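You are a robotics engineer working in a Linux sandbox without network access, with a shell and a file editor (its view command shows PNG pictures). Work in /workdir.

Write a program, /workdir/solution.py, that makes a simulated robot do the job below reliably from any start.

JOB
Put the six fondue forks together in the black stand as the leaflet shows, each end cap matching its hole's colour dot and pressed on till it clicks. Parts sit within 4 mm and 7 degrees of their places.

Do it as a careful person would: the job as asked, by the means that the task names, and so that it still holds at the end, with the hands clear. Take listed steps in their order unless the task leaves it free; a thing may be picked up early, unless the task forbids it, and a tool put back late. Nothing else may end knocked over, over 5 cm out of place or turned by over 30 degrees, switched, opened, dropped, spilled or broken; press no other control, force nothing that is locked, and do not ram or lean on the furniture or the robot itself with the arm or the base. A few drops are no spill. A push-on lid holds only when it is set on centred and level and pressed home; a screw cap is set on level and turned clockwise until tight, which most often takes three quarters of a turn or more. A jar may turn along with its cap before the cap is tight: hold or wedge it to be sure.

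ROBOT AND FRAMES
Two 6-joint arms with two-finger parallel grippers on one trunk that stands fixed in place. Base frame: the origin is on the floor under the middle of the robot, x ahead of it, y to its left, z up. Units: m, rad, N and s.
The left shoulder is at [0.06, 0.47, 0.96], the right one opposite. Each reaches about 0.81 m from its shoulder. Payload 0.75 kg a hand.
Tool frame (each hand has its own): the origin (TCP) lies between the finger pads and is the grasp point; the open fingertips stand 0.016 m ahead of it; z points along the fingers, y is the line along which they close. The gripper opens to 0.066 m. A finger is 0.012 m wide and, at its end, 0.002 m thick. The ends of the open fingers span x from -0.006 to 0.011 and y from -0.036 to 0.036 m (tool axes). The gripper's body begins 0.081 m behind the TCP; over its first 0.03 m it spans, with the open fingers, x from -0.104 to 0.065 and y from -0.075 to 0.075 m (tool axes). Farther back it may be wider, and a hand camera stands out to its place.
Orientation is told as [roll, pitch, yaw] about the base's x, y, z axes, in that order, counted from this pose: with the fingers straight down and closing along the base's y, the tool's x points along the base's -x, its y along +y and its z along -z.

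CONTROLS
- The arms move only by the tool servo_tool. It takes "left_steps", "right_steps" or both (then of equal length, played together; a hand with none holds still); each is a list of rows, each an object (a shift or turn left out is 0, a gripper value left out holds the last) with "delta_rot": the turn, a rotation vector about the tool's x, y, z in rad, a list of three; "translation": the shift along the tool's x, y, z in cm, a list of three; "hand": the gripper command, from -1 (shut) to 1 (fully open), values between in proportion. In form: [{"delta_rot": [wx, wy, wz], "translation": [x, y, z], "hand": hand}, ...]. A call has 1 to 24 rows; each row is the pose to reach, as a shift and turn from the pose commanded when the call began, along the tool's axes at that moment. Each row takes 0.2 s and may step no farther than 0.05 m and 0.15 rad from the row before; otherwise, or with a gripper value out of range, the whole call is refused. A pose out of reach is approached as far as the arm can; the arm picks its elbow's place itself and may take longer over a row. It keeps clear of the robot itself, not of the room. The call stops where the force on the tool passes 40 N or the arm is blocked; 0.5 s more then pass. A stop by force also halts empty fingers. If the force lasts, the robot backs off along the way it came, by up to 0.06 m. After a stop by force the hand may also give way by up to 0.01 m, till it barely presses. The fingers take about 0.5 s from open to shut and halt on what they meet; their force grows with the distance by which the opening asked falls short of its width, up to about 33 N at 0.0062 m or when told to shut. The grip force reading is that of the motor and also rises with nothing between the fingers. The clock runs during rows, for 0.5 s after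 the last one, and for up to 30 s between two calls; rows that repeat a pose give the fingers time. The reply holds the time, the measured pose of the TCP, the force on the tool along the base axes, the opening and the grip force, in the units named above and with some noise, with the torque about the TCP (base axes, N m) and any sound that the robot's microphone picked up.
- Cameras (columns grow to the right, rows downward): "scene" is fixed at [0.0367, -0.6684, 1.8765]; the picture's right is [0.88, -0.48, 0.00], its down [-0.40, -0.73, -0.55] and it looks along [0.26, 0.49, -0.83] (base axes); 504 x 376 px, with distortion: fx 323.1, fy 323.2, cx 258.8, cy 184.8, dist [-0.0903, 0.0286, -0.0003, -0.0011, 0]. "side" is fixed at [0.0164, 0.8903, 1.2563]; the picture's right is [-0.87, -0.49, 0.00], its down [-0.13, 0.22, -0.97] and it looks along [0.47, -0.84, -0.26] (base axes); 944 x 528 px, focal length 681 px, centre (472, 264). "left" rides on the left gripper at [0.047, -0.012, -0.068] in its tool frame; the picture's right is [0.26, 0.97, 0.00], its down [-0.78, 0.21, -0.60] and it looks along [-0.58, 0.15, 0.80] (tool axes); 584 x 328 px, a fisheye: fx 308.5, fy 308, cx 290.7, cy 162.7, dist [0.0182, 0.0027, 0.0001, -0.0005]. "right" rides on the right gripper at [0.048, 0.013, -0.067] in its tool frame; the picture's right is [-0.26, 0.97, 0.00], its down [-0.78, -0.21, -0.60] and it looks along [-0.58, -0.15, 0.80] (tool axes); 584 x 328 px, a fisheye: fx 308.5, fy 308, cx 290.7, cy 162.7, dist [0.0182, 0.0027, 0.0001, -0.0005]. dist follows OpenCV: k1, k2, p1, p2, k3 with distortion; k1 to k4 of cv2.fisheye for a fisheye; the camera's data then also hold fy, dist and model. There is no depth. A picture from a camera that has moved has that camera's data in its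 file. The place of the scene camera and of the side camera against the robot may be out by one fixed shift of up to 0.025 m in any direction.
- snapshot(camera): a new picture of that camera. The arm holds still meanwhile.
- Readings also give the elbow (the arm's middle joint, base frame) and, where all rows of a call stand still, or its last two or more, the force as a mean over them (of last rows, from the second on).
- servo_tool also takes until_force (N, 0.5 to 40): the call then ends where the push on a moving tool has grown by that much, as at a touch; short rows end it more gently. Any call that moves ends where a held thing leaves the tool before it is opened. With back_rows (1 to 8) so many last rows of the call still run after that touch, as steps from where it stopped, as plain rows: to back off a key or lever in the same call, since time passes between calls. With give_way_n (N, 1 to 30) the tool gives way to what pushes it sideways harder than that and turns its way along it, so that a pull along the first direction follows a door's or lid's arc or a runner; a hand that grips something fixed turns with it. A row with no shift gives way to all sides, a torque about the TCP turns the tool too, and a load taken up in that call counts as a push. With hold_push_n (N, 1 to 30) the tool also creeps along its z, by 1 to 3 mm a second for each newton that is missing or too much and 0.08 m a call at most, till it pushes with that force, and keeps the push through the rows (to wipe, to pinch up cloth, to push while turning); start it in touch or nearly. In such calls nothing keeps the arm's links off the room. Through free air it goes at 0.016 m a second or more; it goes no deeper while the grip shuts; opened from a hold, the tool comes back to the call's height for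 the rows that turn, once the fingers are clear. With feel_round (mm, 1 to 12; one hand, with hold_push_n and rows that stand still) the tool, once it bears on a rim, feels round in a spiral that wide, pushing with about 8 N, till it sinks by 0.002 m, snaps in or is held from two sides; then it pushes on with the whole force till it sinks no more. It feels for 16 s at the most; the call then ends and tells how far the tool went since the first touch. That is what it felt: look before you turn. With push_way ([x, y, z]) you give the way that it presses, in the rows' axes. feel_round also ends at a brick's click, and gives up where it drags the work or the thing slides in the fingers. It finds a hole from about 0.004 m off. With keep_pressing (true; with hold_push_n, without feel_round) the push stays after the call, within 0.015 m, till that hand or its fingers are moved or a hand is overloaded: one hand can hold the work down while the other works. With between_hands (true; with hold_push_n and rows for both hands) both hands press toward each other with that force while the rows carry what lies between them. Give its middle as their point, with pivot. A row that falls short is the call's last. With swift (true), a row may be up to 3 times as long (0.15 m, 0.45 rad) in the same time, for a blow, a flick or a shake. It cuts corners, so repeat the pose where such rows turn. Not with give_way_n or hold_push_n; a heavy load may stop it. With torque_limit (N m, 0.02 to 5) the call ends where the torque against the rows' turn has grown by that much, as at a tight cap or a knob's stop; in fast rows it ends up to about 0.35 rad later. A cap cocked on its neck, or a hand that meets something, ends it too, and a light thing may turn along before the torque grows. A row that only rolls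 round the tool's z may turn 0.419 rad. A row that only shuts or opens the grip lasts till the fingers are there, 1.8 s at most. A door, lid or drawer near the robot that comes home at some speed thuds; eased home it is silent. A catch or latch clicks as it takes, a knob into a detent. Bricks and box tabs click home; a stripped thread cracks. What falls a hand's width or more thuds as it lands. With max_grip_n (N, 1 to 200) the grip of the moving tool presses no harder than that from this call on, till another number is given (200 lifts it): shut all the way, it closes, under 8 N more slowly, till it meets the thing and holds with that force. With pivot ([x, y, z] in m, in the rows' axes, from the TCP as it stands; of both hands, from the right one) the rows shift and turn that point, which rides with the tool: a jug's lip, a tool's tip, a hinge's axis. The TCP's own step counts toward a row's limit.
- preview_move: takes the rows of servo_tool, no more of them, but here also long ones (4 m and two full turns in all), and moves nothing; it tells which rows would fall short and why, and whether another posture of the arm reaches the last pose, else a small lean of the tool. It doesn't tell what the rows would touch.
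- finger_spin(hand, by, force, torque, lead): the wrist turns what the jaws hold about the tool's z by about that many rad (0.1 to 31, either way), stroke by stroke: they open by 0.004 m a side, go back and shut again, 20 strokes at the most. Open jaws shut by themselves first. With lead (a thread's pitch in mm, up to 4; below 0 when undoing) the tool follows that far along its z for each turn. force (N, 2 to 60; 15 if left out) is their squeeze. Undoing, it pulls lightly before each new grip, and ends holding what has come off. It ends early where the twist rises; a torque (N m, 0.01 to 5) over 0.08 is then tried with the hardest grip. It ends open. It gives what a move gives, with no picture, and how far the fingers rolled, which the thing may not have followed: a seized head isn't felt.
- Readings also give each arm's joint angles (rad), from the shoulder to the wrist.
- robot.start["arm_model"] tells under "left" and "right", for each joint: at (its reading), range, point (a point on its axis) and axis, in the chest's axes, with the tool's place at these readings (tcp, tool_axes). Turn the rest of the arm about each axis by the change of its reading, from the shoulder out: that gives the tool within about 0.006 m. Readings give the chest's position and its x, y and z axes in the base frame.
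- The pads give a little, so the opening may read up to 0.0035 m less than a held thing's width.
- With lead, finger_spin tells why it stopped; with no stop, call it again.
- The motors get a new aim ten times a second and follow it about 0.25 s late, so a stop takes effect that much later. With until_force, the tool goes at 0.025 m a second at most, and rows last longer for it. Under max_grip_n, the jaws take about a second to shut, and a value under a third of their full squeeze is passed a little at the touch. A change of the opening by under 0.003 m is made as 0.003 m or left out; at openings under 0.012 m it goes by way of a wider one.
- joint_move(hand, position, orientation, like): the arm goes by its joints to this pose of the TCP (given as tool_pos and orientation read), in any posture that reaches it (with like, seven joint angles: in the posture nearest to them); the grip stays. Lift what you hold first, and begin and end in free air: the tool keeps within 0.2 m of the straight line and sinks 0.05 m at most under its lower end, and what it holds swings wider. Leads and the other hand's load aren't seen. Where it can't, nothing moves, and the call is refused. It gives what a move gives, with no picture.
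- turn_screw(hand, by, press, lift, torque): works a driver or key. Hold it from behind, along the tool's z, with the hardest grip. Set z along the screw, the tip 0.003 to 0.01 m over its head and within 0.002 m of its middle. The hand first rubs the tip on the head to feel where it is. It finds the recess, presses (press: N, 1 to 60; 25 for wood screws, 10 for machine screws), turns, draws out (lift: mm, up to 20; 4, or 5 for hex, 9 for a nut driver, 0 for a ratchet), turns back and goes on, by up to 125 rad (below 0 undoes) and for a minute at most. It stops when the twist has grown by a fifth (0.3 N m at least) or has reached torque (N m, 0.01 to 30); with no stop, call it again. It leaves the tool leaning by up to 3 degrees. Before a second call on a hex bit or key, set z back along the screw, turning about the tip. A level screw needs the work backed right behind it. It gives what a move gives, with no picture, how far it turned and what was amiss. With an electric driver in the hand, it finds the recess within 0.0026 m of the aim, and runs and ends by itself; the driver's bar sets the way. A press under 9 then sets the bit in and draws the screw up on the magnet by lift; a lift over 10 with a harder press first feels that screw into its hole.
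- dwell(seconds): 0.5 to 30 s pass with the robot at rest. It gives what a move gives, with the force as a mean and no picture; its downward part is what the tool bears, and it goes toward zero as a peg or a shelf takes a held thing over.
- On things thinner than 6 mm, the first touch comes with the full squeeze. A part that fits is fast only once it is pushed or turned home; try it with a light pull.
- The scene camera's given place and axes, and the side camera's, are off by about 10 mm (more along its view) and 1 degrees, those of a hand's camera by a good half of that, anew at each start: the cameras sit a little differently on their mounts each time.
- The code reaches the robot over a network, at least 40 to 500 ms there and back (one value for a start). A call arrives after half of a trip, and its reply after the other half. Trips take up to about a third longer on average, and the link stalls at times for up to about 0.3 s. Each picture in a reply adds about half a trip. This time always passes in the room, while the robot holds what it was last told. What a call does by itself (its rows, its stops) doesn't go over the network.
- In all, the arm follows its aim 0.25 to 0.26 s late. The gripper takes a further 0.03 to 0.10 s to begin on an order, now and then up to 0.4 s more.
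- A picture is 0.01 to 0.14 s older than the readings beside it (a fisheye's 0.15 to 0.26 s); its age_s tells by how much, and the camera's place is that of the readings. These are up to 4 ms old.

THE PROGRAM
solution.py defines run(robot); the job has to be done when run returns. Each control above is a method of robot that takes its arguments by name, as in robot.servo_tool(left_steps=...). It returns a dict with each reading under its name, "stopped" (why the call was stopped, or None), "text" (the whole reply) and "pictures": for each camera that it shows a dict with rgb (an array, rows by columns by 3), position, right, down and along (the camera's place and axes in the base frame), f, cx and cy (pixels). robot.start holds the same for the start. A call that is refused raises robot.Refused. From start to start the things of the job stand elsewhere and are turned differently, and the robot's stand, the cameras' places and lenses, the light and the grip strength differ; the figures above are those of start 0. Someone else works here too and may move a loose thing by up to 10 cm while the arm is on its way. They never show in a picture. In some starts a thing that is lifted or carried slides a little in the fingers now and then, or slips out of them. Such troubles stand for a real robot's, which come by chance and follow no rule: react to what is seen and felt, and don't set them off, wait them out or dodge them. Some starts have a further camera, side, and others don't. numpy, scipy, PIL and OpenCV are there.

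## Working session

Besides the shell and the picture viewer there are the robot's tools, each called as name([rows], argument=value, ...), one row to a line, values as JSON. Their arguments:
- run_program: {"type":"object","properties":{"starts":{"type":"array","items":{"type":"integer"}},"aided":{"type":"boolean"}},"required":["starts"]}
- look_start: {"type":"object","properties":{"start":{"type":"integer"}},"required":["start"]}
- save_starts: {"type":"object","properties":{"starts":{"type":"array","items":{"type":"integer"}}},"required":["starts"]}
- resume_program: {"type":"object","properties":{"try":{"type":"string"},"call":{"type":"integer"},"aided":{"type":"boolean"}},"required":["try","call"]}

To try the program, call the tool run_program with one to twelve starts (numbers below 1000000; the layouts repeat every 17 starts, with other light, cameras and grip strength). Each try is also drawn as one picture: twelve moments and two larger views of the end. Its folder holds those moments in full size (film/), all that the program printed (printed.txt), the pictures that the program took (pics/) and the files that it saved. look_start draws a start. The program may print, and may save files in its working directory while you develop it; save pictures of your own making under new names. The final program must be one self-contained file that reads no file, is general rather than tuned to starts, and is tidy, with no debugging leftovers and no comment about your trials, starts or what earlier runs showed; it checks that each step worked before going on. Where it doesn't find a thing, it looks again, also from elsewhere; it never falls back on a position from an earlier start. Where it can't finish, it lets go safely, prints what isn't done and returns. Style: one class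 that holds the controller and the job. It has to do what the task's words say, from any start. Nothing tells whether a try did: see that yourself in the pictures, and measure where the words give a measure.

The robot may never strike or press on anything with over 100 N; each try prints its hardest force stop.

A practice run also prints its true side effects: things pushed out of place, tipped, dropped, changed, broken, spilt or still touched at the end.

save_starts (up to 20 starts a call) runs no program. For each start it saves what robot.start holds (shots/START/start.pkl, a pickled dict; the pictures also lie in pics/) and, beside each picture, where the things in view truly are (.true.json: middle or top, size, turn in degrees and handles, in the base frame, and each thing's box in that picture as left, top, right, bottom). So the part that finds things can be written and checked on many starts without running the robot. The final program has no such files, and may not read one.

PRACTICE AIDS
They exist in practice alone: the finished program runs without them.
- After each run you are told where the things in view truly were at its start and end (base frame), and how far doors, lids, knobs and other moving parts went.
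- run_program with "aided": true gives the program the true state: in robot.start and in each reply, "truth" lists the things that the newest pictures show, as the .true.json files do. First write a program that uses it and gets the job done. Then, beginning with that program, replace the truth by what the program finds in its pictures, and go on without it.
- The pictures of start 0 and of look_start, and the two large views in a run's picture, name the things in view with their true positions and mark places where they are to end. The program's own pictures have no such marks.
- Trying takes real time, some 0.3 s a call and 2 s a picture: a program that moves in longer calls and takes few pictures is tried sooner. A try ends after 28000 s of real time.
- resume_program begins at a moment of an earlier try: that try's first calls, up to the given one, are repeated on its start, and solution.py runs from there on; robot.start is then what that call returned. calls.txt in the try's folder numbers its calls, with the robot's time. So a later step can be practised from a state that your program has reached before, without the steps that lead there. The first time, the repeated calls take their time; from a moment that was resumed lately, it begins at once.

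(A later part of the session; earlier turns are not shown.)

run_program(starts=[2,6,7,8,10,11], aided=true)

```text
start 2: the program ran to its end; ended at 1939 s after 936 calls; force stops 0; side effects: none; picture: runs/015_start2/film.png
truly, at the start (base frame, m): fork stand middle [0.555, 0.14, 0.97], turned -90.0 degrees; fork stem middle [0.444, -0.059, 1.023], turned -93.0 degrees; fork handle middle [0.425, 0.255, 0.953], turned -92.0 degrees; fork stem middle [0.486, -0.062, 1.023], turned -93.0 degrees; fork handle middle [0.424, 0.213, 0.953], turned -92.0 degrees; fork stem middle [0.442, -0.099, 1.023], turned -93.0 degrees; fork handle middle [0.423, 0.171, 0.953], turned -92.0 degrees; fork stem middle [0.484, -0.101, 1.023], turned -93.0 degrees; fork handle middle [0.422, 0.129, 0.953], turned -92.0 degrees; fork stem middle [0.44, -0.139, 1.023], turned -93.0 degrees; fork handle middle [0.42, 0.087, 0.953], turned -92.0 degrees; fork stem middle [0.482, -0.141, 1.023], turned -93.0 degrees; fork handle middle [0.419, 0.045, 0.953], turned -92.0 degrees; end cap middle [0.495, 0.132, 0.908], turned -119.0 degrees; end cap middle [0.373, 0.046, 0.92], turned -92.0 degrees; end cap middle [0.408, 0.31, 0.908], turned 180.0 degrees
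truly, at the end (base frame, m): fork stand middle [0.555, 0.14, 0.97], turned -90.0 degrees; fork stem middle [0.555, 0.077, 1.033], turned -21.0 degrees; fork handle middle [0.555, 0.035, 1.093], turned -43.0 degrees; fork stem middle [0.555, 0.161, 1.033], turned -85.0 degrees; fork handle middle [0.556, 0.077, 1.093], turned -37.0 degrees; fork stem middle [0.555, 0.119, 1.033], turned -82.0 degrees; fork handle middle [0.555, 0.119, 1.093], turned -31.0 degrees; fork stem middle [0.555, 0.245, 1.033], turned -31.0 degrees; fork handle middle [0.555, 0.161, 1.093], turned -11.0 degrees; fork stem middle [0.555, 0.203, 1.033], turned -60.0 degrees; fork handle middle [0.555, 0.203, 1.093], turned -12.0 degrees; fork stem middle [0.555, 0.035, 1.033], turned -33.0 degrees; fork handle middle [0.555, 0.244, 1.093], turned -37.0 degrees; end cap middle [0.555, 0.245, 1.143], turned 151.0 degrees; end cap middle [0.555, 0.203, 1.143], turned -116.0 degrees; end cap middle [0.555, 0.161, 1.143], turned 121.0 degrees
Trying again: a cap is not where it was.
All six forks are together and every cap has clicked.
[82 c936 2363s/2607s]

start 6: the program ran to its end; ended at 1269 s after 579 calls; force stops 0; side effects: none; picture: runs/015_start6/film.png
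truly, at the start (base frame, m): fork stand middle [0.574, 0.159, 0.97], turned -91.0 degrees; fork stem middle [0.402, -0.069, 1.023], turned -104.0 degrees; fork handle middle [0.445, 0.281, 0.953], turned -92.0 degrees; fork stem middle [0.443, -0.079, 1.023], turned -104.0 degrees; fork handle middle [0.443, 0.239, 0.953], turned -92.0 degrees; fork stem middle [0.393, -0.108, 1.023], turned -104.0 degrees; fork handle middle [0.442, 0.197, 0.953], turned -92.0 degrees; fork stem middle [0.433, -0.118, 1.023], turned -104.0 degrees; fork handle middle [0.44, 0.155, 0.953], turned -92.0 degrees; fork stem middle [0.383, -0.146, 1.023], turned -104.0 degrees; fork handle middle [0.439, 0.113, 0.953], turned -92.0 degrees; fork stem middle [0.424, -0.157, 1.023], turned -104.0 degrees; fork handle middle [0.438, 0.071, 0.953], turned -92.0 degrees; end cap middle [0.395, 0.157, 0.92], turned -92.0 degrees; end cap middle [0.56, -0.046, 0.908], turned 134.0 degrees; end cap middle [0.362, 0.339, 0.908], turned -44.0 degrees
truly, at the end (base frame, m): fork stand middle [0.574, 0.159, 0.97], turned -91.0 degrees; fork stem middle [0.573, 0.054, 1.033], turned -24.0 degrees; fork handle middle [0.574, 0.221, 1.093], turned -83.0 degrees; fork stem middle [0.575, 0.264, 1.033], turned -26.0 degrees; fork handle middle [0.575, 0.179, 1.093], turned -97.0 degrees; fork stem middle [0.573, 0.096, 1.033], turned -31.0 degrees; fork handle middle [0.573, 0.138, 1.093], turned -90.0 degrees; fork stem middle [0.575, 0.18, 1.033], turned -77.0 degrees; fork handle middle [0.575, 0.264, 1.093], turned -85.0 degrees; fork stem middle [0.573, 0.138, 1.033], turned -81.0 degrees; fork handle middle [0.573, 0.096, 1.093], turned -94.0 degrees; fork stem middle [0.574, 0.221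, 1.033], turned -57.0 degrees; fork handle middle [0.573, 0.053, 1.093], turned -100.0 degrees; end cap middle [0.394, 0.158, 0.92], turned -92.0 degrees; end cap middle [0.56, -0.046, 0.908], turned 134.0 degrees; end cap middle [0.362, 0.339, 0.908], turned -44.0 degrees
Trying again: a cap is not where it was.
^^^^^^
  File "/workdir/job.py", line 1544, in work_on
    self.push_home(self.unclicked()[0])
    ~~~~~~~~~~~~~~^^^^^^^^^^^^^^^^^^^^^
  File "/workdir/job.py", line 1513, in push_home
    pose = self.approach(hand, cap, frame(-HOVER * Z) @ poses[row, column], 0.5)
  File "/workdir/job.py", line 1339, in approach
    self.lose(part)
    ~~~~~~~~~^^^^^^
  File "/workdir/job.py", line 1235, in lose
    self.things.remove(part)
    ~~~~~~~~~~~~~~~~~~^^^^^^
ValueError: list.remove(x): x not in list

[49 c579 1423s/1626s]

start 7: the program ran to its end; ended at 1880 s after 756 calls; force stops 0; side effects: none; picture: runs/015_start7/film.png
truly, at the start (base frame, m): fork stand middle [0.505, 0.09, 0.97], turned -90.0 degrees; fork stem middle [0.396, -0.125, 1.023], turned -88.0 degrees; fork handle middle [0.38, 0.199, 0.953], turned -88.0 degrees; fork stem middle [0.438, -0.123, 1.023], turned -88.0 degrees; fork handle middle [0.382, 0.157, 0.953], turned -88.0 degrees; fork stem middle [0.397, -0.165, 1.023], turned -88.0 degrees; fork handle middle [0.384, 0.115, 0.953], turned -88.0 degrees; fork stem middle [0.439, -0.163, 1.023], turned -88.0 degrees; fork handle middle [0.386, 0.073, 0.953], turned -88.0 degrees; fork stem middle [0.399, -0.205, 1.023], turned -88.0 degrees; fork handle middle [0.387, 0.031, 0.953], turned -88.0 degrees; fork stem middle [0.441, -0.203, 1.023], turned -88.0 degrees; fork handle middle [0.389,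 -0.011, 0.953], turned -88.0 degrees; end cap middle [0.34, 0.071, 0.92], turned -88.0 degrees; end cap middle [0.499, -0.088, 0.908], turned 171.0 degrees; end cap middle [0.329, 0.231, 0.908], turned -133.0 degrees
truly, at the end (base frame, m): fork stand middle [0.505, 0.09, 0.97], turned -90.0 degrees; fork stem middle [0.505, -0.015, 1.033], turned -28.0 degrees; fork handle middle [0.506, 0.026, 1.093], turned -86.0 degrees; fork stem middle [0.505, 0.153, 1.033], turned -52.0 degrees; fork handle middle [0.506, 0.068, 1.093], turned -78.0 degrees; fork stem middle [0.505, 0.111, 1.033], turned -43.0 degrees; fork handle middle [0.505, 0.11, 1.093], turned -79.0 degrees; fork stem middle [0.505, 0.069, 1.033], turned -57.0 degrees; fork handle middle [0.505, 0.152, 1.093], turned -77.0 degrees; fork stem middle [0.505, 0.027, 1.033], turned -51.0 degrees; fork handle middle [0.506, 0.195, 1.093], turned 25.0 degrees; fork stem middle [0.505, 0.195, 1.033], turned -33.0 degrees; fork handle middle [0.506, -0.015, 1.093], turned -47.0 degrees; end cap middle [0.505, 0.195, 1.143], turned -89.0 degrees; end cap middle [0.499, -0.088, 0.908], turned 171.0 degrees; end cap middle [0.329, 0.231, 0.908], turned -133.0 degrees
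Trying again: a cap is not where it was.
Trying again: no cap can be brought to its place.
Trying again: no cap can be brought to its place.
Trying again: no cap can be brought to its place.
Trying again: no cap can be brought to its place.
Trying again: no cap can be brought to its place.
Trying again: no cap can be brought to its place.
Trying again: no cap can be brought to its place.
Not finished: no cap can be brought to its place.
Fork 2 lacks its cap.
Fork 3 lacks its cap.
[64 c756 2111s/2505s]

start 8: the program ran to its end; ended at 1973 s after 889 calls; force stops 1, the hardest at 41 N; side effects: none; picture: runs/015_start8/film.png
truly, at the start (base frame, m): fork stand middle [0.512, 0.166, 0.97], turned -96.0 degrees; fork stem middle [0.432, -0.065, 1.023], turned -74.0 degrees; fork handle middle [0.397, 0.265, 0.953], turned -90.0 degrees; fork stem middle [0.473, -0.054, 1.023], turned -74.0 degrees; fork handle middle [0.397, 0.223, 0.953], turned -90.0 degrees; fork stem middle [0.443, -0.103, 1.023], turned -74.0 degrees; fork handle middle [0.397, 0.181, 0.953], turned -90.0 degrees; fork stem middle [0.483, -0.092, 1.023], turned -74.0 degrees; fork handle middle [0.397, 0.139, 0.953], turned -90.0 degrees; fork stem middle [0.454, -0.142, 1.023], turned -74.0 degrees; fork handle middle [0.397, 0.097, 0.953], turned -90.0 degrees; fork stem middle [0.494, -0.131, 1.023], turned -74.0 degrees; fork handle middle [0.397, 0.055, 0.953], turned -90.0 degrees; end cap middle [0.435, 0.149, 0.908], turned -125.0 degrees; end cap middle [0.3, 0.073, 0.908], turned 67.0 degrees; end cap middle [0.341, 0.302, 0.908], turned 10.0 degrees
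truly, at the end (base frame, m): fork stand middle [0.512, 0.166, 0.97], turned -96.0 degrees; fork stem middle [0.506, 0.103, 1.033], turned -58.0 degrees; fork handle middle [0.519, 0.228, 1.093], turned -82.0 degrees; fork stem middle [0.524, 0.27, 1.033], turned -35.0 degrees; fork handle middle [0.515, 0.186, 1.093], turned -108.0 degrees; fork stem middle [0.519, 0.228, 1.033], turned -45.0 degrees; fork handle middle [0.511, 0.145, 1.093], turned -102.0 degrees; fork stem middle [0.515, 0.187, 1.033], turned -50.0 degrees; fork handle middle [0.502, 0.061, 1.093], turned -94.0 degrees; fork stem middle [0.511, 0.145, 1.033], turned -49.0 degrees; fork handle middle [0.506, 0.103, 1.093], turned -100.0 degrees; fork stem middle [0.502, 0.061, 1.033], turned -59.0 degrees; fork handle middle [0.524, 0.271, 1.093], turned -85.0 degrees; end cap middle [0.524, 0.27, 1.143], turned -174.0 degrees; end cap middle [0.519, 0.228, 1.143], turned 43.0 degrees; end cap middle [0.515, 0.187, 1.143], turned -121.0 degrees
Trying again: a move was stopped: stopped (left hand): the force on the tool passed its limit at 41 N (the readings are from after the stop); the commanded pose is now the measured one.
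All six forks are together and every cap has clicked.
[75 c889 2359s/2618s]

start 10: the program ran to its end; ended at 1697 s after 831 calls; force stops 0; side effects: none; picture: runs/015_start10/film.png
truly, at the start (base frame, m): fork stand middle [0.505, 0.04, 0.97], turned -90.0 degrees; fork stem middle [0.39, -0.171, 1.023], turned -63.0 degrees; fork handle middle [0.397, 0.165, 0.953], turned -90.0 degrees; fork stem middle [0.428, -0.152, 1.023], turned -63.0 degrees; fork handle middle [0.397, 0.123, 0.953], turned -90.0 degrees; fork stem middle [0.408, -0.207, 1.023], turned -63.0 degrees; fork handle middle [0.397, 0.081, 0.953], turned -90.0 degrees; fork stem middle [0.446, -0.188, 1.023], turned -63.0 degrees; fork handle middle [0.397, 0.039, 0.953], turned -90.0 degrees; fork stem middle [0.426, -0.243, 1.023], turned -63.0 degrees; fork handle middle [0.397, -0.003, 0.953], turned -90.0 degrees; fork stem middle [0.464, -0.224, 1.023], turned -63.0 degrees; fork handle middle [0.397, -0.045, 0.953], turned -90.0 degrees; end cap middle [0.351, 0.039, 0.92], turned -90.0 degrees; end cap middle [0.306, -0.08, 0.908], turned -123.0 degrees; end cap middle [0.294, 0.19, 0.908], turned 94.0 degrees
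truly, at the end (base frame, m): fork stand middle [0.505, 0.04, 0.97], turned -90.0 degrees; fork stem middle [0.505, 0.019, 1.033], turned -15.0 degrees; fork handle middle [0.505, 0.02, 1.093], turned -85.0 degrees; fork stem middle [0.505, 0.145, 1.033], turned -21.0 degrees; fork handle middle [0.505, 0.06, 1.093], turned -79.0 degrees; fork stem middle [0.505, -0.023, 1.033], turned -58.0 degrees; fork handle middle [0.505, 0.102, 1.093], turned -77.0 degrees; fork stem middle [0.505, 0.061, 1.033], turned -48.0 degrees; fork handle middle [0.506, 0.144, 1.093], turned -56.0 degrees; fork stem middle [0.505, -0.065, 1.033], turned -76.0 degrees; fork handle middle [0.506, -0.065, 1.093], turned -61.0 degrees; fork stem middle [0.505, 0.103, 1.033], turned -110.0 degrees; fork handle middle [0.506, -0.023, 1.093], turned -66.0 degrees; end cap middle [0.505, 0.145, 1.143], turned -154.0 degrees; end cap middle [0.505, 0.103, 1.143], turned -147.0 degrees; end cap middle [0.505, 0.061, 1.143], turned 28.0 degrees
Trying again: a cap is not where it was.
All six forks are together and every cap has clicked.
[69 c831 1984s/2228s]

start 11: the program ran to its end; ended at 1671 s after 741 calls; force stops 0; side effects: none; picture: runs/015_start11/film.png
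truly, at the start (base frame, m): fork stand middle [0.557, 0.166, 0.97], turned -91.0 degrees; fork stem middle [0.451, -0.101, 1.023], turned -99.0 degrees; fork handle middle [0.427, 0.267, 0.953], turned -90.0 degrees; fork stem middle [0.492, -0.107, 1.023], turned -99.0 degrees; fork handle middle [0.428, 0.225, 0.953], turned -90.0 degrees; fork stem middle [0.444, -0.14, 1.023], turned -99.0 degrees; fork handle middle [0.428, 0.183, 0.953], turned -90.0 degrees; fork stem middle [0.486, -0.147, 1.023], turned -99.0 degrees; fork handle middle [0.428, 0.141, 0.953], turned -90.0 degrees; fork stem middle [0.438, -0.18, 1.023], turned -99.0 degrees; fork handle middle [0.428, 0.099, 0.953], turned -90.0 degrees; fork stem middle [0.48, -0.186, 1.023], turned -99.0 degrees; fork handle middle [0.429, 0.057, 0.953], turned -90.0 degrees; end cap middle [0.382, 0.141, 0.92], turned -90.0 degrees; end cap middle [0.428, 0.009, 0.908], turned 70.0 degrees; end cap middle [0.364, 0.35, 0.908], turned 64.0 degrees
truly, at the end (base frame, m): fork stand middle [0.557, 0.166, 0.97], turned -91.0 degrees; fork stem middle [0.556, 0.103, 1.033], turned -50.0 degrees; fork handle middle [0.555, 0.062, 1.093], turned -46.0 degrees; fork stem middle [0.557, 0.145, 1.033], turned -53.0 degrees; fork handle middle [0.556, 0.104, 1.093], turned -38.0 degrees; fork stem middle [0.56, 0.271, 1.033], turned -3.0 degrees; fork handle middle [0.557, 0.145, 1.093], turned -35.0 degrees; fork stem middle [0.555, 0.061, 1.033], turned -56.0 degrees; fork handle middle [0.558, 0.188, 1.093], turned -14.0 degrees; fork stem middle [0.558, 0.187, 1.033], turned -19.0 degrees; fork handle middle [0.559, 0.229, 1.093], turned -15.0 degrees; fork stem middle [0.559, 0.229, 1.033], turned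 -46.0 degrees; fork handle middle [0.56, 0.272, 1.093], turned -19.0 degrees; end cap middle [0.382, 0.142, 0.92], turned -90.0 degrees; end cap middle [0.428, 0.009, 0.908], turned 70.0 degrees; end cap middle [0.364, 0.35, 0.908], turned 64.0 degrees
Trying again: a cap is not where it was.
^^^^^^
  File "/workdir/job.py", line 1544, in work_on
    self.push_home(self.unclicked()[0])
    ~~~~~~~~~~~~~~^^^^^^^^^^^^^^^^^^^^^
  File "/workdir/job.py", line 1513, in push_home
    pose = self.approach(hand, cap, frame(-HOVER * Z) @ poses[row, column], 0.5)
  File "/workdir/job.py", line 1339, in approach
    self.lose(part)
    ~~~~~~~~~^^^^^^
  File "/workdir/job.py", line 1235, in lose
    self.things.remove(part)
    ~~~~~~~~~~~~~~~~~~^^^^^^
ValueError: list.remove(x): x not in list

[61 c741 1864s/2095s]
```

```bash
cd /workdir; for s in 6 11; do echo "== $s"; grep -v settle runs/015_start$s/log.txt | tail -22 | cut -c1-230; done
```

```text
== 6
[42 c510 1197s/1392s]  spot cap q 0.64 moved [2.6 0.1 0. ]   5
    grip 13.5 mm 33 N
w29 call 516
[43 c527 1249s/1446s]  meas q [0.76 0.56 0.5 ] off [-0.7  2.2 23.4] -> [-1.9 -0.1 23. ] tilt 2.0 seat 0.2 eyes [(195, 44, 9), (250, -1, 7), (93, -21, 11)] 
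    lower to -1: [0.5 0.6 1.3] F [6.8, -8.5, 3.0] w 13.5
    !! None {'heard': 'snap'}
    press True F 14.452 off [ 0.8 -0.4 -0.5] from 1.3 [-3.3, 3.3, 13.1]
[44 c540 1314s/1511s]  spot cap q 0.79 moved [0.1 0.3 0. ]   5
w30 call 540
[44 c540 1314s/1514s] PLAN cap left cap 762 [395. 240. 912.] -> 4 ease 0.33 tilt 30 h 12
[45 c546 1332s/1533s]  spot cap q 0.62 moved [-1.1  0.3  0. ]   4
    grip 13.5 mm 33 N
w31 call 552
[46 c561 1369s/1571s]  meas q [0.52 0.21 0.48] off [ 0.5  1.1 25.9] -> [ 1.5  1.3 25.5] tilt 0.5 seat 0.1 eyes [(196, 52, 9), (263, 18, 14), (95, -7, 12)] 
    lower to -1: [-0.2  1.4  1.3] F [4.4, -5.0, 1.2] w 13.5
    press False F 5.0 off [1.1 0.5 1. ] from 1.3 [-0.4, 0.4, 7.9]
[47 c569 1404s/1606s]  spot cap q 0.54 moved [1.3 0.2 0. ]   4
w32 call 569
[48 c575 1418s/1621s]  spot cap q 0.29 moved [0.  0.5 0. ] FAIL  4
    TROUBLE a cap is not where it was
w33 call 575
[49 c579 1423s/1626s]  spot cap q 0.28 moved [0.1 0.  0. ] FAIL  4
== 11
[54 c671 1697s/1919s]  spot cap q 0.71 moved [4.  0.2 0. ]   5
    grip 13.7 mm 33 N
w39 call 676
[55 c685 1728s/1952s]  meas q [ 0.79 -0.02  0.61] off [ 0.3  0.9 23.9] -> [ 2.1 -1.9 25.8] tilt 1.1 seat 0.0 eyes [(180, 58, 10), (270, 17, 15), (89, -8, 20)] 
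    lower to -1: [-0.3  0.1  4.3] F [6.8, -7.4, 4.5] w 13.7
    !! None {'heard': 'snap'}
    press True F 14.344 off [ 0.2 -0.6  3. ] from 4.3 [0.4, -1.0, 15.4]
[56 c701 1776s/2001s]  spot cap q 0.69 moved [-0.7 -0.5  0. ]   5
w40 call 701
[56 c701 1776s/2005s] PLAN cap left cap 979 [381. 225. 912.] -> 4 ease 0.33 tilt 30 h 12
[57 c706 1787s/2016s]  spot cap q 0.61 moved [0.1 0.8 0. ]   4
    grip 13.7 mm 33 N
w41 call 710
[58 c720 1820s/2050s]  meas q [0.51 0.44 0.47] off [-1.5 -0.1 22.7] -> [-0.1 -1.5 20.9] tilt 0.7 seat 0.1 eyes [(214, 58, 8), (304, 5, 9), (87, -9, 17)] 
    lower to -1: [-0.2 -0.   1.2] F [5.9, -6.0, 3.9] w 13.7
    press False F 5.0 off [-0.1  0.4  1. ] from 1.2 [-4.1, 4.3, 4.4]
[59 c731 1849s/2079s]  spot cap q 0.52 moved [ 1.6 -0.1  0. ]   4
w42 call 731
[60 c737 1859s/2089s]  spot cap q 0.33 moved [0. 0. 0.] FAIL  4
    TROUBLE a cap is not where it was
w43 call 737
[61 c741 1864s/2095s]  spot cap q 0.33 moved [-0.   0.1  0. ] FAIL  4
```

```bash
cd /workdir && for s in 2 7 8 10; do echo "== $s"; grep -E "PLAN cap|press|TROUBLE|spot cap|stopped|thud" runs/015_start$s/log.txt | cut -c1-150; done
```

```text
== 2
[59 c669 1618s/1834s] PLAN cap left cap 1230 [380. 221. 912.] -> 4 ease 0.33 tilt 30 h 12
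[60 c674 1628s/1845s]  spot cap q 0.63 moved [ 0.1 -0.4  0. ]   4
    press False F 5.0 off [-0.8  0.   1.7] from 2.1 [1.8, -2.0, 8.3]
[62 c701 1691s/1909s]  spot cap q 0.50 moved [1.8 0.2 0. ]   4
[63 c707 1699s/1918s]  spot cap q 0.33 moved [-0.1  0.4  0. ] FAIL  4
    TROUBLE a cap is not where it was
[64 c711 1703s/1922s]  spot cap q 0.37 moved [-0.3  0.   0. ]   4
    press True F 18 off [ 0.  -1.  15.6] from 17.1 [-3.3, -0.2, 20.5]
[64 c723 1738s/1961s] PLAN cap left cap 967 [395. 154. 912.] -> 5 ease 0.31 tilt 30 h 12
[65 c727 1747s/1970s]  spot cap q 0.59 moved [-0.5 -2.1  0. ]   5
    press False F 18.072 off [ 1.5 -1.   1.6] from 2.8 [-0.3, 0.4, 23.4]
[67 c763 1841s/2066s]  spot cap q 0.55 moved [ 0.9 -1.6  0. ]   5
[68 c769 1851s/2077s]  spot cap q 0.54 moved [-0.2 -0.1  0. ]   5
    press True F 14 off [ 0.2 -0.6 16. ] from 17.5 [-1.4, 1.4, 16.0]
[68 c779 1884s/2113s] PLAN cap left cap 970 [378.  95. 912.] -> 3 ease 0.33 tilt 30 h 12
[69 c784 1892s/2121s]  spot cap q 0.73 moved [-0.1 -0.1  0. ]   3
    press True F 17.784 off [ 0.5  0.3 -1.6] from 1.7 [-1.5, 1.9, 17.5]
[71 c813 1976s/2207s]  spot cap q 0.67 moved [-0.2  0.1  0. ]   3
[71 c813 1976s/2209s] PLAN cap left cap 1201 [412. 316. 900.] -> 2 ease 0.29 tilt 38 h 12
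[72 c819 1990s/2223s]  spot cap q 0.72 moved [-1.2  0.6  0. ]  true-est [-2.3  0.1  0. ] tilt 0 2
    press False F 5.0 off [-0.1 -0.6  1. ] from 1.6 [-2.1, 2.1, 6.3]
[74 c846 2059s/2295s]  spot cap q 0.58 moved [ 0.4 -0.8  0. ]  true-est [-0.6  0.   1.7] tilt 0 2
[75 c853 2071s/2307s]  spot cap q 0.76 moved [-0.2 -0.2  0. ]  true-est [ 0.  -0.6  1.7] tilt 0 2
    press True F 14 off [ 0.3 -1.1 15.8] from 17.1 [-1.6, 0.6, 16.5]
[75 c863 2100s/2337s] PLAN cap left cap 976 [378.  52. 912.] -> 1 ease 0.33 tilt 30 h 12
[76 c867 2106s/2344s]  spot cap q 0.71 moved [-0.3  0.5  0. ]  true-est [-3.  -0.4  0. ] tilt 0 1
    press True F 11.392 off [ 1.   0.8 -0.1] from 2.8 [-3.2, 2.9, 10.7]
[78 c890 2194s/2434s]  spot cap q 0.73 moved [-0.3  1.4  0. ]  true-est [-0.3 -0.7  0.7] tilt 0 1
[78 c890 2194s/2435s] PLAN cap left cap 973 [502. 140. 900.] -> 0 ease 0.27 tilt 45 h 12
[79 c896 2210s/2451s]  spot cap q 0.85 moved [-1.5  0.9  0. ]  true-est [-2.6 -1.3  0. ] tilt 0 0
    press False F 5.0 off [-0.6  0.6  1.1] from 1.5 [-4.3, 0.5, 5.3]
[81 c919 2311s/2554s]  spot cap q 0.69 moved [0.1 0.1 0. ]  true-est [-0.3  0.8  1.6] tilt 0 0
[82 c926 2327s/2570s]  spot cap q 0.72 moved [-0.4  0.3  0. ]  true-est [0.1 0.5 1.6] tilt 0 0
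    press True F 10 off [ 0.3 -0.7 15.5] from 16.5 [0.6, -0.2, 11.7]
== 7
[48 c571 1559s/1772s] PLAN cap left cap 894 [342. 170. 912.] -> 4 ease 0.33 tilt 30 h 12
[49 c575 1572s/1785s]  spot cap q 0.53 moved [2.2 2.7 0. ]   4
    press False F 5.0 off [0.1 1.1 1.1] from 1.4 [0.3, 1.1, 5.9]
[51 c605 1653s/1868s]  spot cap q 0.36 moved [2.  0.5 0. ]   4
[52 c610 1661s/1877s]  spot cap q 0.33 moved [0.1 0.5 0. ] FAIL  4
    TROUBLE a cap is not where it was
[53 c615 1666s/1882s]  spot cap q 0.35 moved [-0. -0.  0.]   4
    press True F 10 off [ 0.4  0.2 15.8] from 17.0 [-1.5, 3.4, 9.5]
[53 c626 1698s/1917s] PLAN cap left cap 938 [362.  -4. 912.] -> 3 ease 0.33 tilt 30 h 12
[54 c631 1706s/1926s]  spot cap q 0.69 moved [0.6 2.2 0. ]   3
    press True F 12.508 off [-0.3  0.6  0.1] from 1.6 [-0.9, 0.6, 12.1]
[56 c658 1791s/2013s]  spot cap q 0.70 moved [-0.5  0.4  0. ]  true-est [ 0.3 -0.5  0.7] tilt 0 3
[56 c658 1791s/2022s] PLAN cap left cap 888 [341.  72. 912.] -> 0 ease 0.33 tilt 30 h 12
[57 c663 1802s/2034s]  spot cap q 0.69 moved [1.8 2.8 0. ]  true-est [-3.3  0.1  0. ] tilt 0 0
    press False F 5.0 off [0.1 0.2 1.3] from 1.6 [0.0, -0.3, 7.0]
[59 c689 1866s/2098s]  spot cap q 0.64 moved [ 1.2 -0.8  0. ]  true-est [-0.5 -0.4  1.7] tilt 0 0
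[60 c695 1878s/2112s]  spot cap q 0.51 moved [-0.1 -0.2  0. ]  true-est [ 0.7 -0.9  1.7] tilt 0 0
    press True F 22 off [ 0.8 -0.5 15.8] from 17.3 [-1.3, 0.9, 22.3]
[60 c708 1934s/2190s] PLAN cap left cap 960 [441. 120. 900.] -> [0.35 0.12 0.91] ease 0.20 tilt 60 h 12
[61 c713 1954s/2210s]  spot cap q 0.75 moved [0.6 0.6 0. ]   5
[61 c722 1974s/2246s] PLAN cap right cap 960 [347. 115. 912.] -> 5 ease 0.33 tilt 30 h 12
[62 c729 1995s/2267s]  spot cap q 0.76 moved [2.4 1.5 0. ]   5
    press True F 16.532 off [-0.2 -0.2 -0.2] from 1.5 [-3.0, -5.3, 15.7]
[64 c754 2079s/2354s]  spot cap q 0.64 moved [-1.2 -0.4  0. ]   5
    TROUBLE no cap can be brought to its place
    TROUBLE no cap can be brought to its place
    TROUBLE no cap can be brought to its place
    TROUBLE no cap can be brought to its place
    TROUBLE no cap can be brought to its place
    TROUBLE no cap can be brought to its place
    TROUBLE no cap can be brought to its place
    TROUBLE no cap can be brought to its place
== 8
[53 c613 1546s/1761s] PLAN cap left cap 959 [436. 151. 900.] -> 0 ease 0.29 tilt 60 h 12
[54 c617 1559s/1774s]  spot cap q 0.80 moved [0.3 1.  0. ]  true-est [-0.9 -0.8  0. ] tilt 0 0
    press False F 5.0 off [ 0.8 -0.6  1.1] from 1.6 [-2.6, 1.3, 6.3]
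[56 c642 1625s/1842s]  spot cap q 0.72 moved [ 1.3 -1.1  0. ]  true-est [-0.1  0.7  1.8] tilt 0 0
[57 c648 1636s/1854s]  spot cap q 0.60 moved [-0.1 -0.3  0. ]  true-est [ 1.2 -0.1  1.8] tilt 0 0
    press True F 14 off [ 1.5 -0.8 15.7] from 17.0 [-0.5, -1.3, 16.4]
[57 c658 1669s/1896s] PLAN cap left cap 1036 [285. 251. 907.] -> 4 ease 0.10 tilt -0 h 8
[58 c662 1680s/1907s]  spot cap q 0.39 moved [-3.7 -0.7  0.1]   4
    !! stopped (left hand): the force on the tool passed its limit at 41 N (the readings are from after the stop); the commanded pose is now the measu
    TROUBLE a move was stopped: stopped (left hand): the force on the tool passed its limit at 41 N (the readings are from after the stop); the comman
[58 c669 1688s/1924s] PLAN cap left cap 1036 [281. 250. 907.] -> 4 ease 0.08 tilt -0 h 8
[59 c675 1702s/1938s]  spot cap q 0.36 moved [ 0.2 -2.4  0.6]   4
    press False F 5.0 off [ 1.9 -4.  -2.4] from -2.0 [-1.2, 2.4, 11.2]
[61 c714 1798s/2037s]  spot cap q 0.57 moved [-1.4  0.3  0. ]   4
[62 c720 1809s/2049s]  spot cap q 0.39 moved [0.  0.7 0. ]   4
    press True F 14 off [ 1.5 -2.3 15.3] from 16.9 [-3.3, 2.5, 19.3]
[62 c733 1849s/2092s] PLAN cap left cap 953 [352. 174. 912.] -> 5 ease 0.33 tilt 30 h 12
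[63 c737 1858s/2102s]  spot cap q 0.78 moved [1.4 1.9 0. ]   5
    press True F 18.799999999999997 off [ 1.8 -1.5  1. ] from 2.9 [-2.3, 1.6, 22.7]
[65 c767 1946s/2192s]  spot cap q 0.70 moved [-1.1  0.8  0. ]   5
[65 c767 1946s/2195s] PLAN cap left cap 1068 [352.  99. 912.] -> 3 ease 0.33 tilt 30 h 12
[66 c774 1960s/2209s]  spot cap q 0.74 moved [1.  1.6 0. ]   3
    press True F 18.53 off [ 0.5 -0.4 -0.3] from 1.4 [-0.1, -0.7, 19.8]
[68 c806 2052s/2303s]  spot cap q 0.67 moved [-0.3  0.1  0. ]   3
[68 c806 2052s/2304s] PLAN cap left cap 1062 [302.  75. 900.] -> 1 ease 0.29 tilt 38 h 12
[69 c813 2063s/2317s]  spot cap q 0.77 moved [0.9 0.1 0. ]  true-est [-1.7 -0.7  0. ] tilt 0 1
    press True F 18.368 off [ 0.4 -0.5 -0.6] from 1.3 [0.0, -0.9, 21.3]
[71 c842 2181s/2436s]  spot cap q 0.69 moved [-1.3  0.   0. ]  true-est [ 2.1 -0.9  0.7] tilt 0 1
[71 c842 2181s/2437s] PLAN cap left cap 1101 [342. 305. 900.] -> 2 ease 0.29 tilt 60 h 12
[72 c848 2197s/2453s]  spot cap q 0.63 moved [ 0.2 -0.4  0. ]  true-est [-1.2 -0.6  0. ] tilt 0 2
    press False F 5.0 off [0.6 0.1 1.1] from 1.3 [-4.5, 4.4, 5.1]
[74 c872 2298s/2556s]  spot cap q 0.77 moved [0.5 0.2 0. ]  true-est [0.4 0.2 1.9] tilt 0 2
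[75 c878 2314s/2573s]  spot cap q 0.67 moved [0.3 0.3 0. ]  true-est [0.6 0.1 1.9] tilt 0 2
    press True F 10 off [-0.4 -0.4 14.9] from 16.3 [-2.1, 1.4, 10.8]
== 10
[47 c562 1320s/1535s] PLAN cap left cap 898 [355.  -1. 912.] -> 3 ease 0.33 tilt 30 h 12
[48 c566 1335s/1551s]  spot cap q 0.70 moved [1.2 0.4 0. ]   3
    press True F 17.504 off [0.4 0.1 0.1] from 1.5 [-1.7, 1.1, 18.3]
[50 c596 1430s/1647s]  spot cap q 0.71 moved [-0.7 -0.4  0. ]   3
[50 c596 1430s/1651s] PLAN cap left cap 976 [299. 193. 900.] -> 2 ease 0.29 tilt 38 h 12
[51 c601 1443s/1664s]  spot cap q 0.72 moved [ 1.  -0.2  0. ]  true-est [-1.5 -0.3  0. ] tilt 0 2
    press False F 5.0 off [ 0.6 -0.1  1.4] from 1.5 [2.3, -1.9, 8.5]
[53 c633 1526s/1748s]  spot cap q 0.60 moved [ 1.  -1.3  0. ]  true-est [-1.5  0.9  1.7] tilt 0 2
[54 c640 1542s/1765s]  spot cap q 0.42 moved [-0.1  0.1  0. ]  true-est [-0.5 -0.5  1.7] tilt 0 2
    press True F 18 off [ 0.3 -0.3 16.1] from 17.2 [-0.7, -1.1, 19.8]
[54 c653 1587s/1813s] PLAN cap right cap 907 [352. 172. 912.] -> 4 ease 0.33 tilt 30 h 12
[55 c659 1599s/1826s]  spot cap q 0.61 moved [-0.7  0.9  0. ]   4
    press False F 5.0 off [0.5 0.1 1.2] from 1.2 [-3.5, -5.0, 5.3]
[57 c690 1661s/1890s]  spot cap q 0.62 moved [1.4 0.6 0. ]   4
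[58 c696 1671s/1900s]  spot cap q 0.32 moved [-0.1  0.1  0. ] FAIL  4
    TROUBLE a cap is not where it was
[59 c700 1674s/1904s]  spot cap q 0.41 moved [-0.1 -0.1  0. ]   4
    press True F 18 off [ 0.2  0.3 16.4] from 17.7 [-1.2, -1.3, 21.6]
[59 c712 1708s/1940s] PLAN cap left cap 950 [312. -75. 900.] -> 1 ease 0.28 tilt 38 h 12
[60 c718 1718s/1951s]  spot cap q 0.73 moved [ 1.3 -3.2  0. ]  true-est [-3.3  0.9  0. ] tilt 0 1
    press True F 13.264 off [-0.1  0.6  0.6] from 1.6 [-2.2, 2.9, 13.6]
[62 c746 1787s/2022s]  spot cap q 0.68 moved [-0.7  0.9  0. ]  true-est [ 0.6 -0.4  0.6] tilt 0 1
[62 c746 1787s/2023s] PLAN cap left cap 904 [356.  41. 912.] -> 0 ease 0.33 tilt 30 h 12
[63 c752 1796s/2033s]  spot cap q 0.74 moved [0.8 0.  0. ]  true-est [-2.1 -0.3  0. ] tilt 0 0
    press False F 5.0 off [0.5 0.  1.7] from 1.9 [-2.7, 1.9, 7.0]
[65 c778 1856s/2094s]  spot cap q 0.68 moved [0.8 0.1 0. ]  true-est [-1.6  0.1  1.6] tilt 0 0
[66 c783 1865s/2104s]  spot cap q 0.71 moved [-0.   0.6  0. ]  true-est [-0.7 -0.3  1.6] tilt 0 0
    press True F 10 off [-0.9  0.7 14.8] from 16.0 [-0.3, 0.3, 11.7]
[66 c792 1892s/2132s] PLAN cap right cap 982 [448.  62. 900.] -> 5 ease 0.27 tilt 45 h 12
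[67 c798 1902s/2142s]  spot cap q 0.77 moved [ 0.6 -0.1  0. ]   5
    press True F 9.042 off [0.6 0.2 0.2] from 1.3 [-2.7, -2.6, 12.4]
[69 c829 1978s/2222s]  spot cap q 0.59 moved [-0.9 -0.6  0. ]   5
```

```bash
cd /workdir && sed -n '/PLAN cap left cap 1036/,/PLAN cap left cap 953/p' runs/015_start8/log.txt | cut -c1-230; grep "keep cap" runs/015_start8/log.txt; python3 -c "
import cv2,numpy as np
R='runs/015_start8/'
a=[cv2.resize(cv2.imread(R+'%03d_spot.jpg'%k),(900,505)) for k in (58,59)]
b=cv2.imread(R+'060_meas.jpg'); c=cv2.imread('runs/015_start11/055_meas.jpg')
cv2.imwrite('t.jpg',np.vstack([np.hstack(a),b,c]))"
```

```text
[57 c658 1669s/1896s] PLAN cap left cap 1036 [285. 251. 907.] -> 4 ease 0.10 tilt -0 h 8
    settle [ 1.1 -1.3  0.3] -> [ 1.1 -1.3  0.3] ang 0.56 n 0
[58 c662 1680s/1907s]  spot cap q 0.39 moved [-3.7 -0.7  0.1]   4
    !! stopped (left hand): the force on the tool passed its limit at 41 N (the readings are from after the stop); the commanded pose is now the measured one {'stops so far': '1, the hardest at 41 N', 'stopped (left hand)': 'the f
    TROUBLE a move was stopped: stopped (left hand): the force on the tool passed its limit at 41 N (the readings are from after the stop); the commanded pose is now the measured one
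w38 call 669
[58 c669 1688s/1924s] PLAN cap left cap 1036 [281. 250. 907.] -> 4 ease 0.08 tilt -0 h 8
    !! None {'stops so far': '1, the hardest at 41 N'}
    !! None {'stops so far': '1, the hardest at 41 N'}
    !! None {'stops so far': '1, the hardest at 41 N'}
    !! None {'stops so far': '1, the hardest at 41 N'}
    settle [ 2.2  2.1 -1.1] -> [-0.4 -0.5 -0.1] ang 0.08 n 1
    !! None {'stops so far': '1, the hardest at 41 N'}
[59 c675 1702s/1938s]  spot cap q 0.36 moved [ 0.2 -2.4  0.6]   4
    !! None {'stops so far': '1, the hardest at 41 N'}
    !! None {'stops so far': '1, the hardest at 41 N'}
    !! None {'stops so far': '1, the hardest at 41 N'}
    !! None {'stops so far': '1, the hardest at 41 N'}
    !! None {'stops so far': '1, the hardest at 41 N'}
    !! None {'stops so far': '1, the hardest at 41 N'}
    !! None {'stops so far': '1, the hardest at 41 N'}
    !! None {'stops so far': '1, the hardest at 41 N'}
    settle [ 1.2  6.5 -3.2] -> [-2.7  2.9 -3.1] ang 0.77 n 7
    !! None {'stops so far': '1, the hardest at 41 N'}
    !! None {'stops so far': '1, the hardest at 41 N'}
    grip 12.9 mm 32 N
    !! None {'stops so far': '1, the hardest at 41 N'}
w39 call 686
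    !! None {'stops so far': '1, the hardest at 41 N'}
    !! None {'stops so far': '1, the hardest at 41 N'}
    !! None {'stops so far': '1, the hardest at 41 N'}
    !! None {'stops so far': '1, the hardest at 41 N'}
    !! None {'stops so far': '1, the hardest at 41 N'}
    !! None {'stops so far': '1, the hardest at 41 N'}
    !! None {'stops so far': '1, the hardest at 41 N'}
    !! None {'stops so far': '1, the hardest at 41 N'}
    !! None {'stops so far': '1, the hardest at 41 N'}
    !! None {'stops so far': '1, the hardest at 41 N'}
[60 c699 1755s/1994s]  meas q [0.38 0.06 0.19] off [ 2.6  1.4 13.6] -> [ 8.2 -2.3 15.1] tilt 2.5 seat 0.1 eyes [(251, 119, -19), (330, 30, -21), (83, 15, -19)] 
    !! None {'stops so far': '1, the hardest at 41 N'}
    !! None {'stops so far': '1, the hardest at 41 N'}
    !! None {'stops so far': '1, the hardest at 41 N'}
    !! None {'stops so far': '1, the hardest at 41 N'}
    !! None {'stops so far': '1, the hardest at 41 N'}
    !! None {'stops so far': '1, the hardest at 41 N'}
    !! None {'stops so far': '1, the hardest at 41 N'}
    !! None {'stops so far': '1, the hardest at 41 N'}
    settle [ 4.7  2.5 -6.9] -> [-0.4  0.2 -1.1] ang 0.63 n 7
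    !! None {'stops so far': '1, the hardest at 41 N'}
    lower to -1: [ 1.8  1.5 -2. ] F [0.6, -0.8, 5.0] w 12.9
    !! None {'stops so far': '1, the hardest at 41 N'}
    press False F 5.0 off [ 1.9 -4.  -2.4] from -2.0 [-1.2, 2.4, 11.2]
    !! None {'stops so far': '1, the hardest at 41 N'}
    !! None {'stops so far': '1, the hardest at 41 N'}
    !! None {'stops so far': '1, the hardest at 41 N'}
    !! None {'stops so far': '1, the hardest at 41 N'}
[61 c714 1798s/2037s]  spot cap q 0.57 moved [-1.4  0.3  0. ]   4
w40 call 714
    !! None {'stops so far': '1, the hardest at 41 N'}
    !! None {'stops so far': '1, the hardest at 41 N'}
    !! None {'stops so far': '1, the hardest at 41 N'}
    !! None {'stops so far': '1, the hardest at 41 N'}
    settle [ 2.   0.3 -0.7] -> [ 2.   0.3 -0.7] ang 0.46 n 0
    !! None {'stops so far': '1, the hardest at 41 N'}
[62 c720 1809s/2049s]  spot cap q 0.39 moved [0.  0.7 0. ]   4
    !! None {'stops so far': '1, the hardest at 41 N'}
    !! None {'stops so far': '1, the hardest at 41 N'}
    grip 0.0 mm 25 N
    !! None {'stops so far': '1, the hardest at 41 N'}
    !! None {'stops so far': '1, the hardest at 41 N'}
    !! None {'stops so far': '1, the hardest at 41 N'}
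    !! None {'stops so far': '1, the hardest at 41 N'}
    !! None {'stops so far': '1, the hardest at 41 N'}
    settle [ 2.8 -3.1  0. ] -> [ 0.1 -0.7  1. ] ang 0.79 n 4
    !! None {'stops so far': '1, the hardest at 41 N'}
    !! None {'stops so far': '1, the hardest at 41 N'}
    !! None {'stops so far': '1, the hardest at 41 N'}
    !! None {'heard': 'snap', 'stops so far': '1, the hardest at 41 N'}
    press True F 14 off [ 1.5 -2.3 15.3] from 16.9 [-3.3, 2.5, 19.3]
    !! None {'stops so far': '1, the hardest at 41 N'}
    !! None {'stops so far': '1, the hardest at 41 N'}
w41 call 733
[62 c733 1849s/2092s] PLAN cap left cap 953 [352. 174. 912.] -> 5 ease 0.33 tilt 30 h 12
    keep cap 953 [352. 174. 920.] axis [0. 0. 1.] 5 
    keep cap 959 [436. 151. 908.] axis [0. 0. 1.] 0 true-est [-0.6  0.1  0. ] tilt 0
    keep cap 1036 [293. 251. 907.] axis [1.   0.05 0.  ] 4 
    keep cap 1062 [302.  75. 908.] axis [0. 0. 1.] 1 true-est [-0.8 -0.6  0. ] tilt 0
    keep cap 1101 [342. 305. 908.] axis [0. 0. 1.] 2 true-est [-1. -1.  0.] tilt 0
    keep cap 1068 [352.  99. 920.] axis [0. 0. 1.] 3 
```

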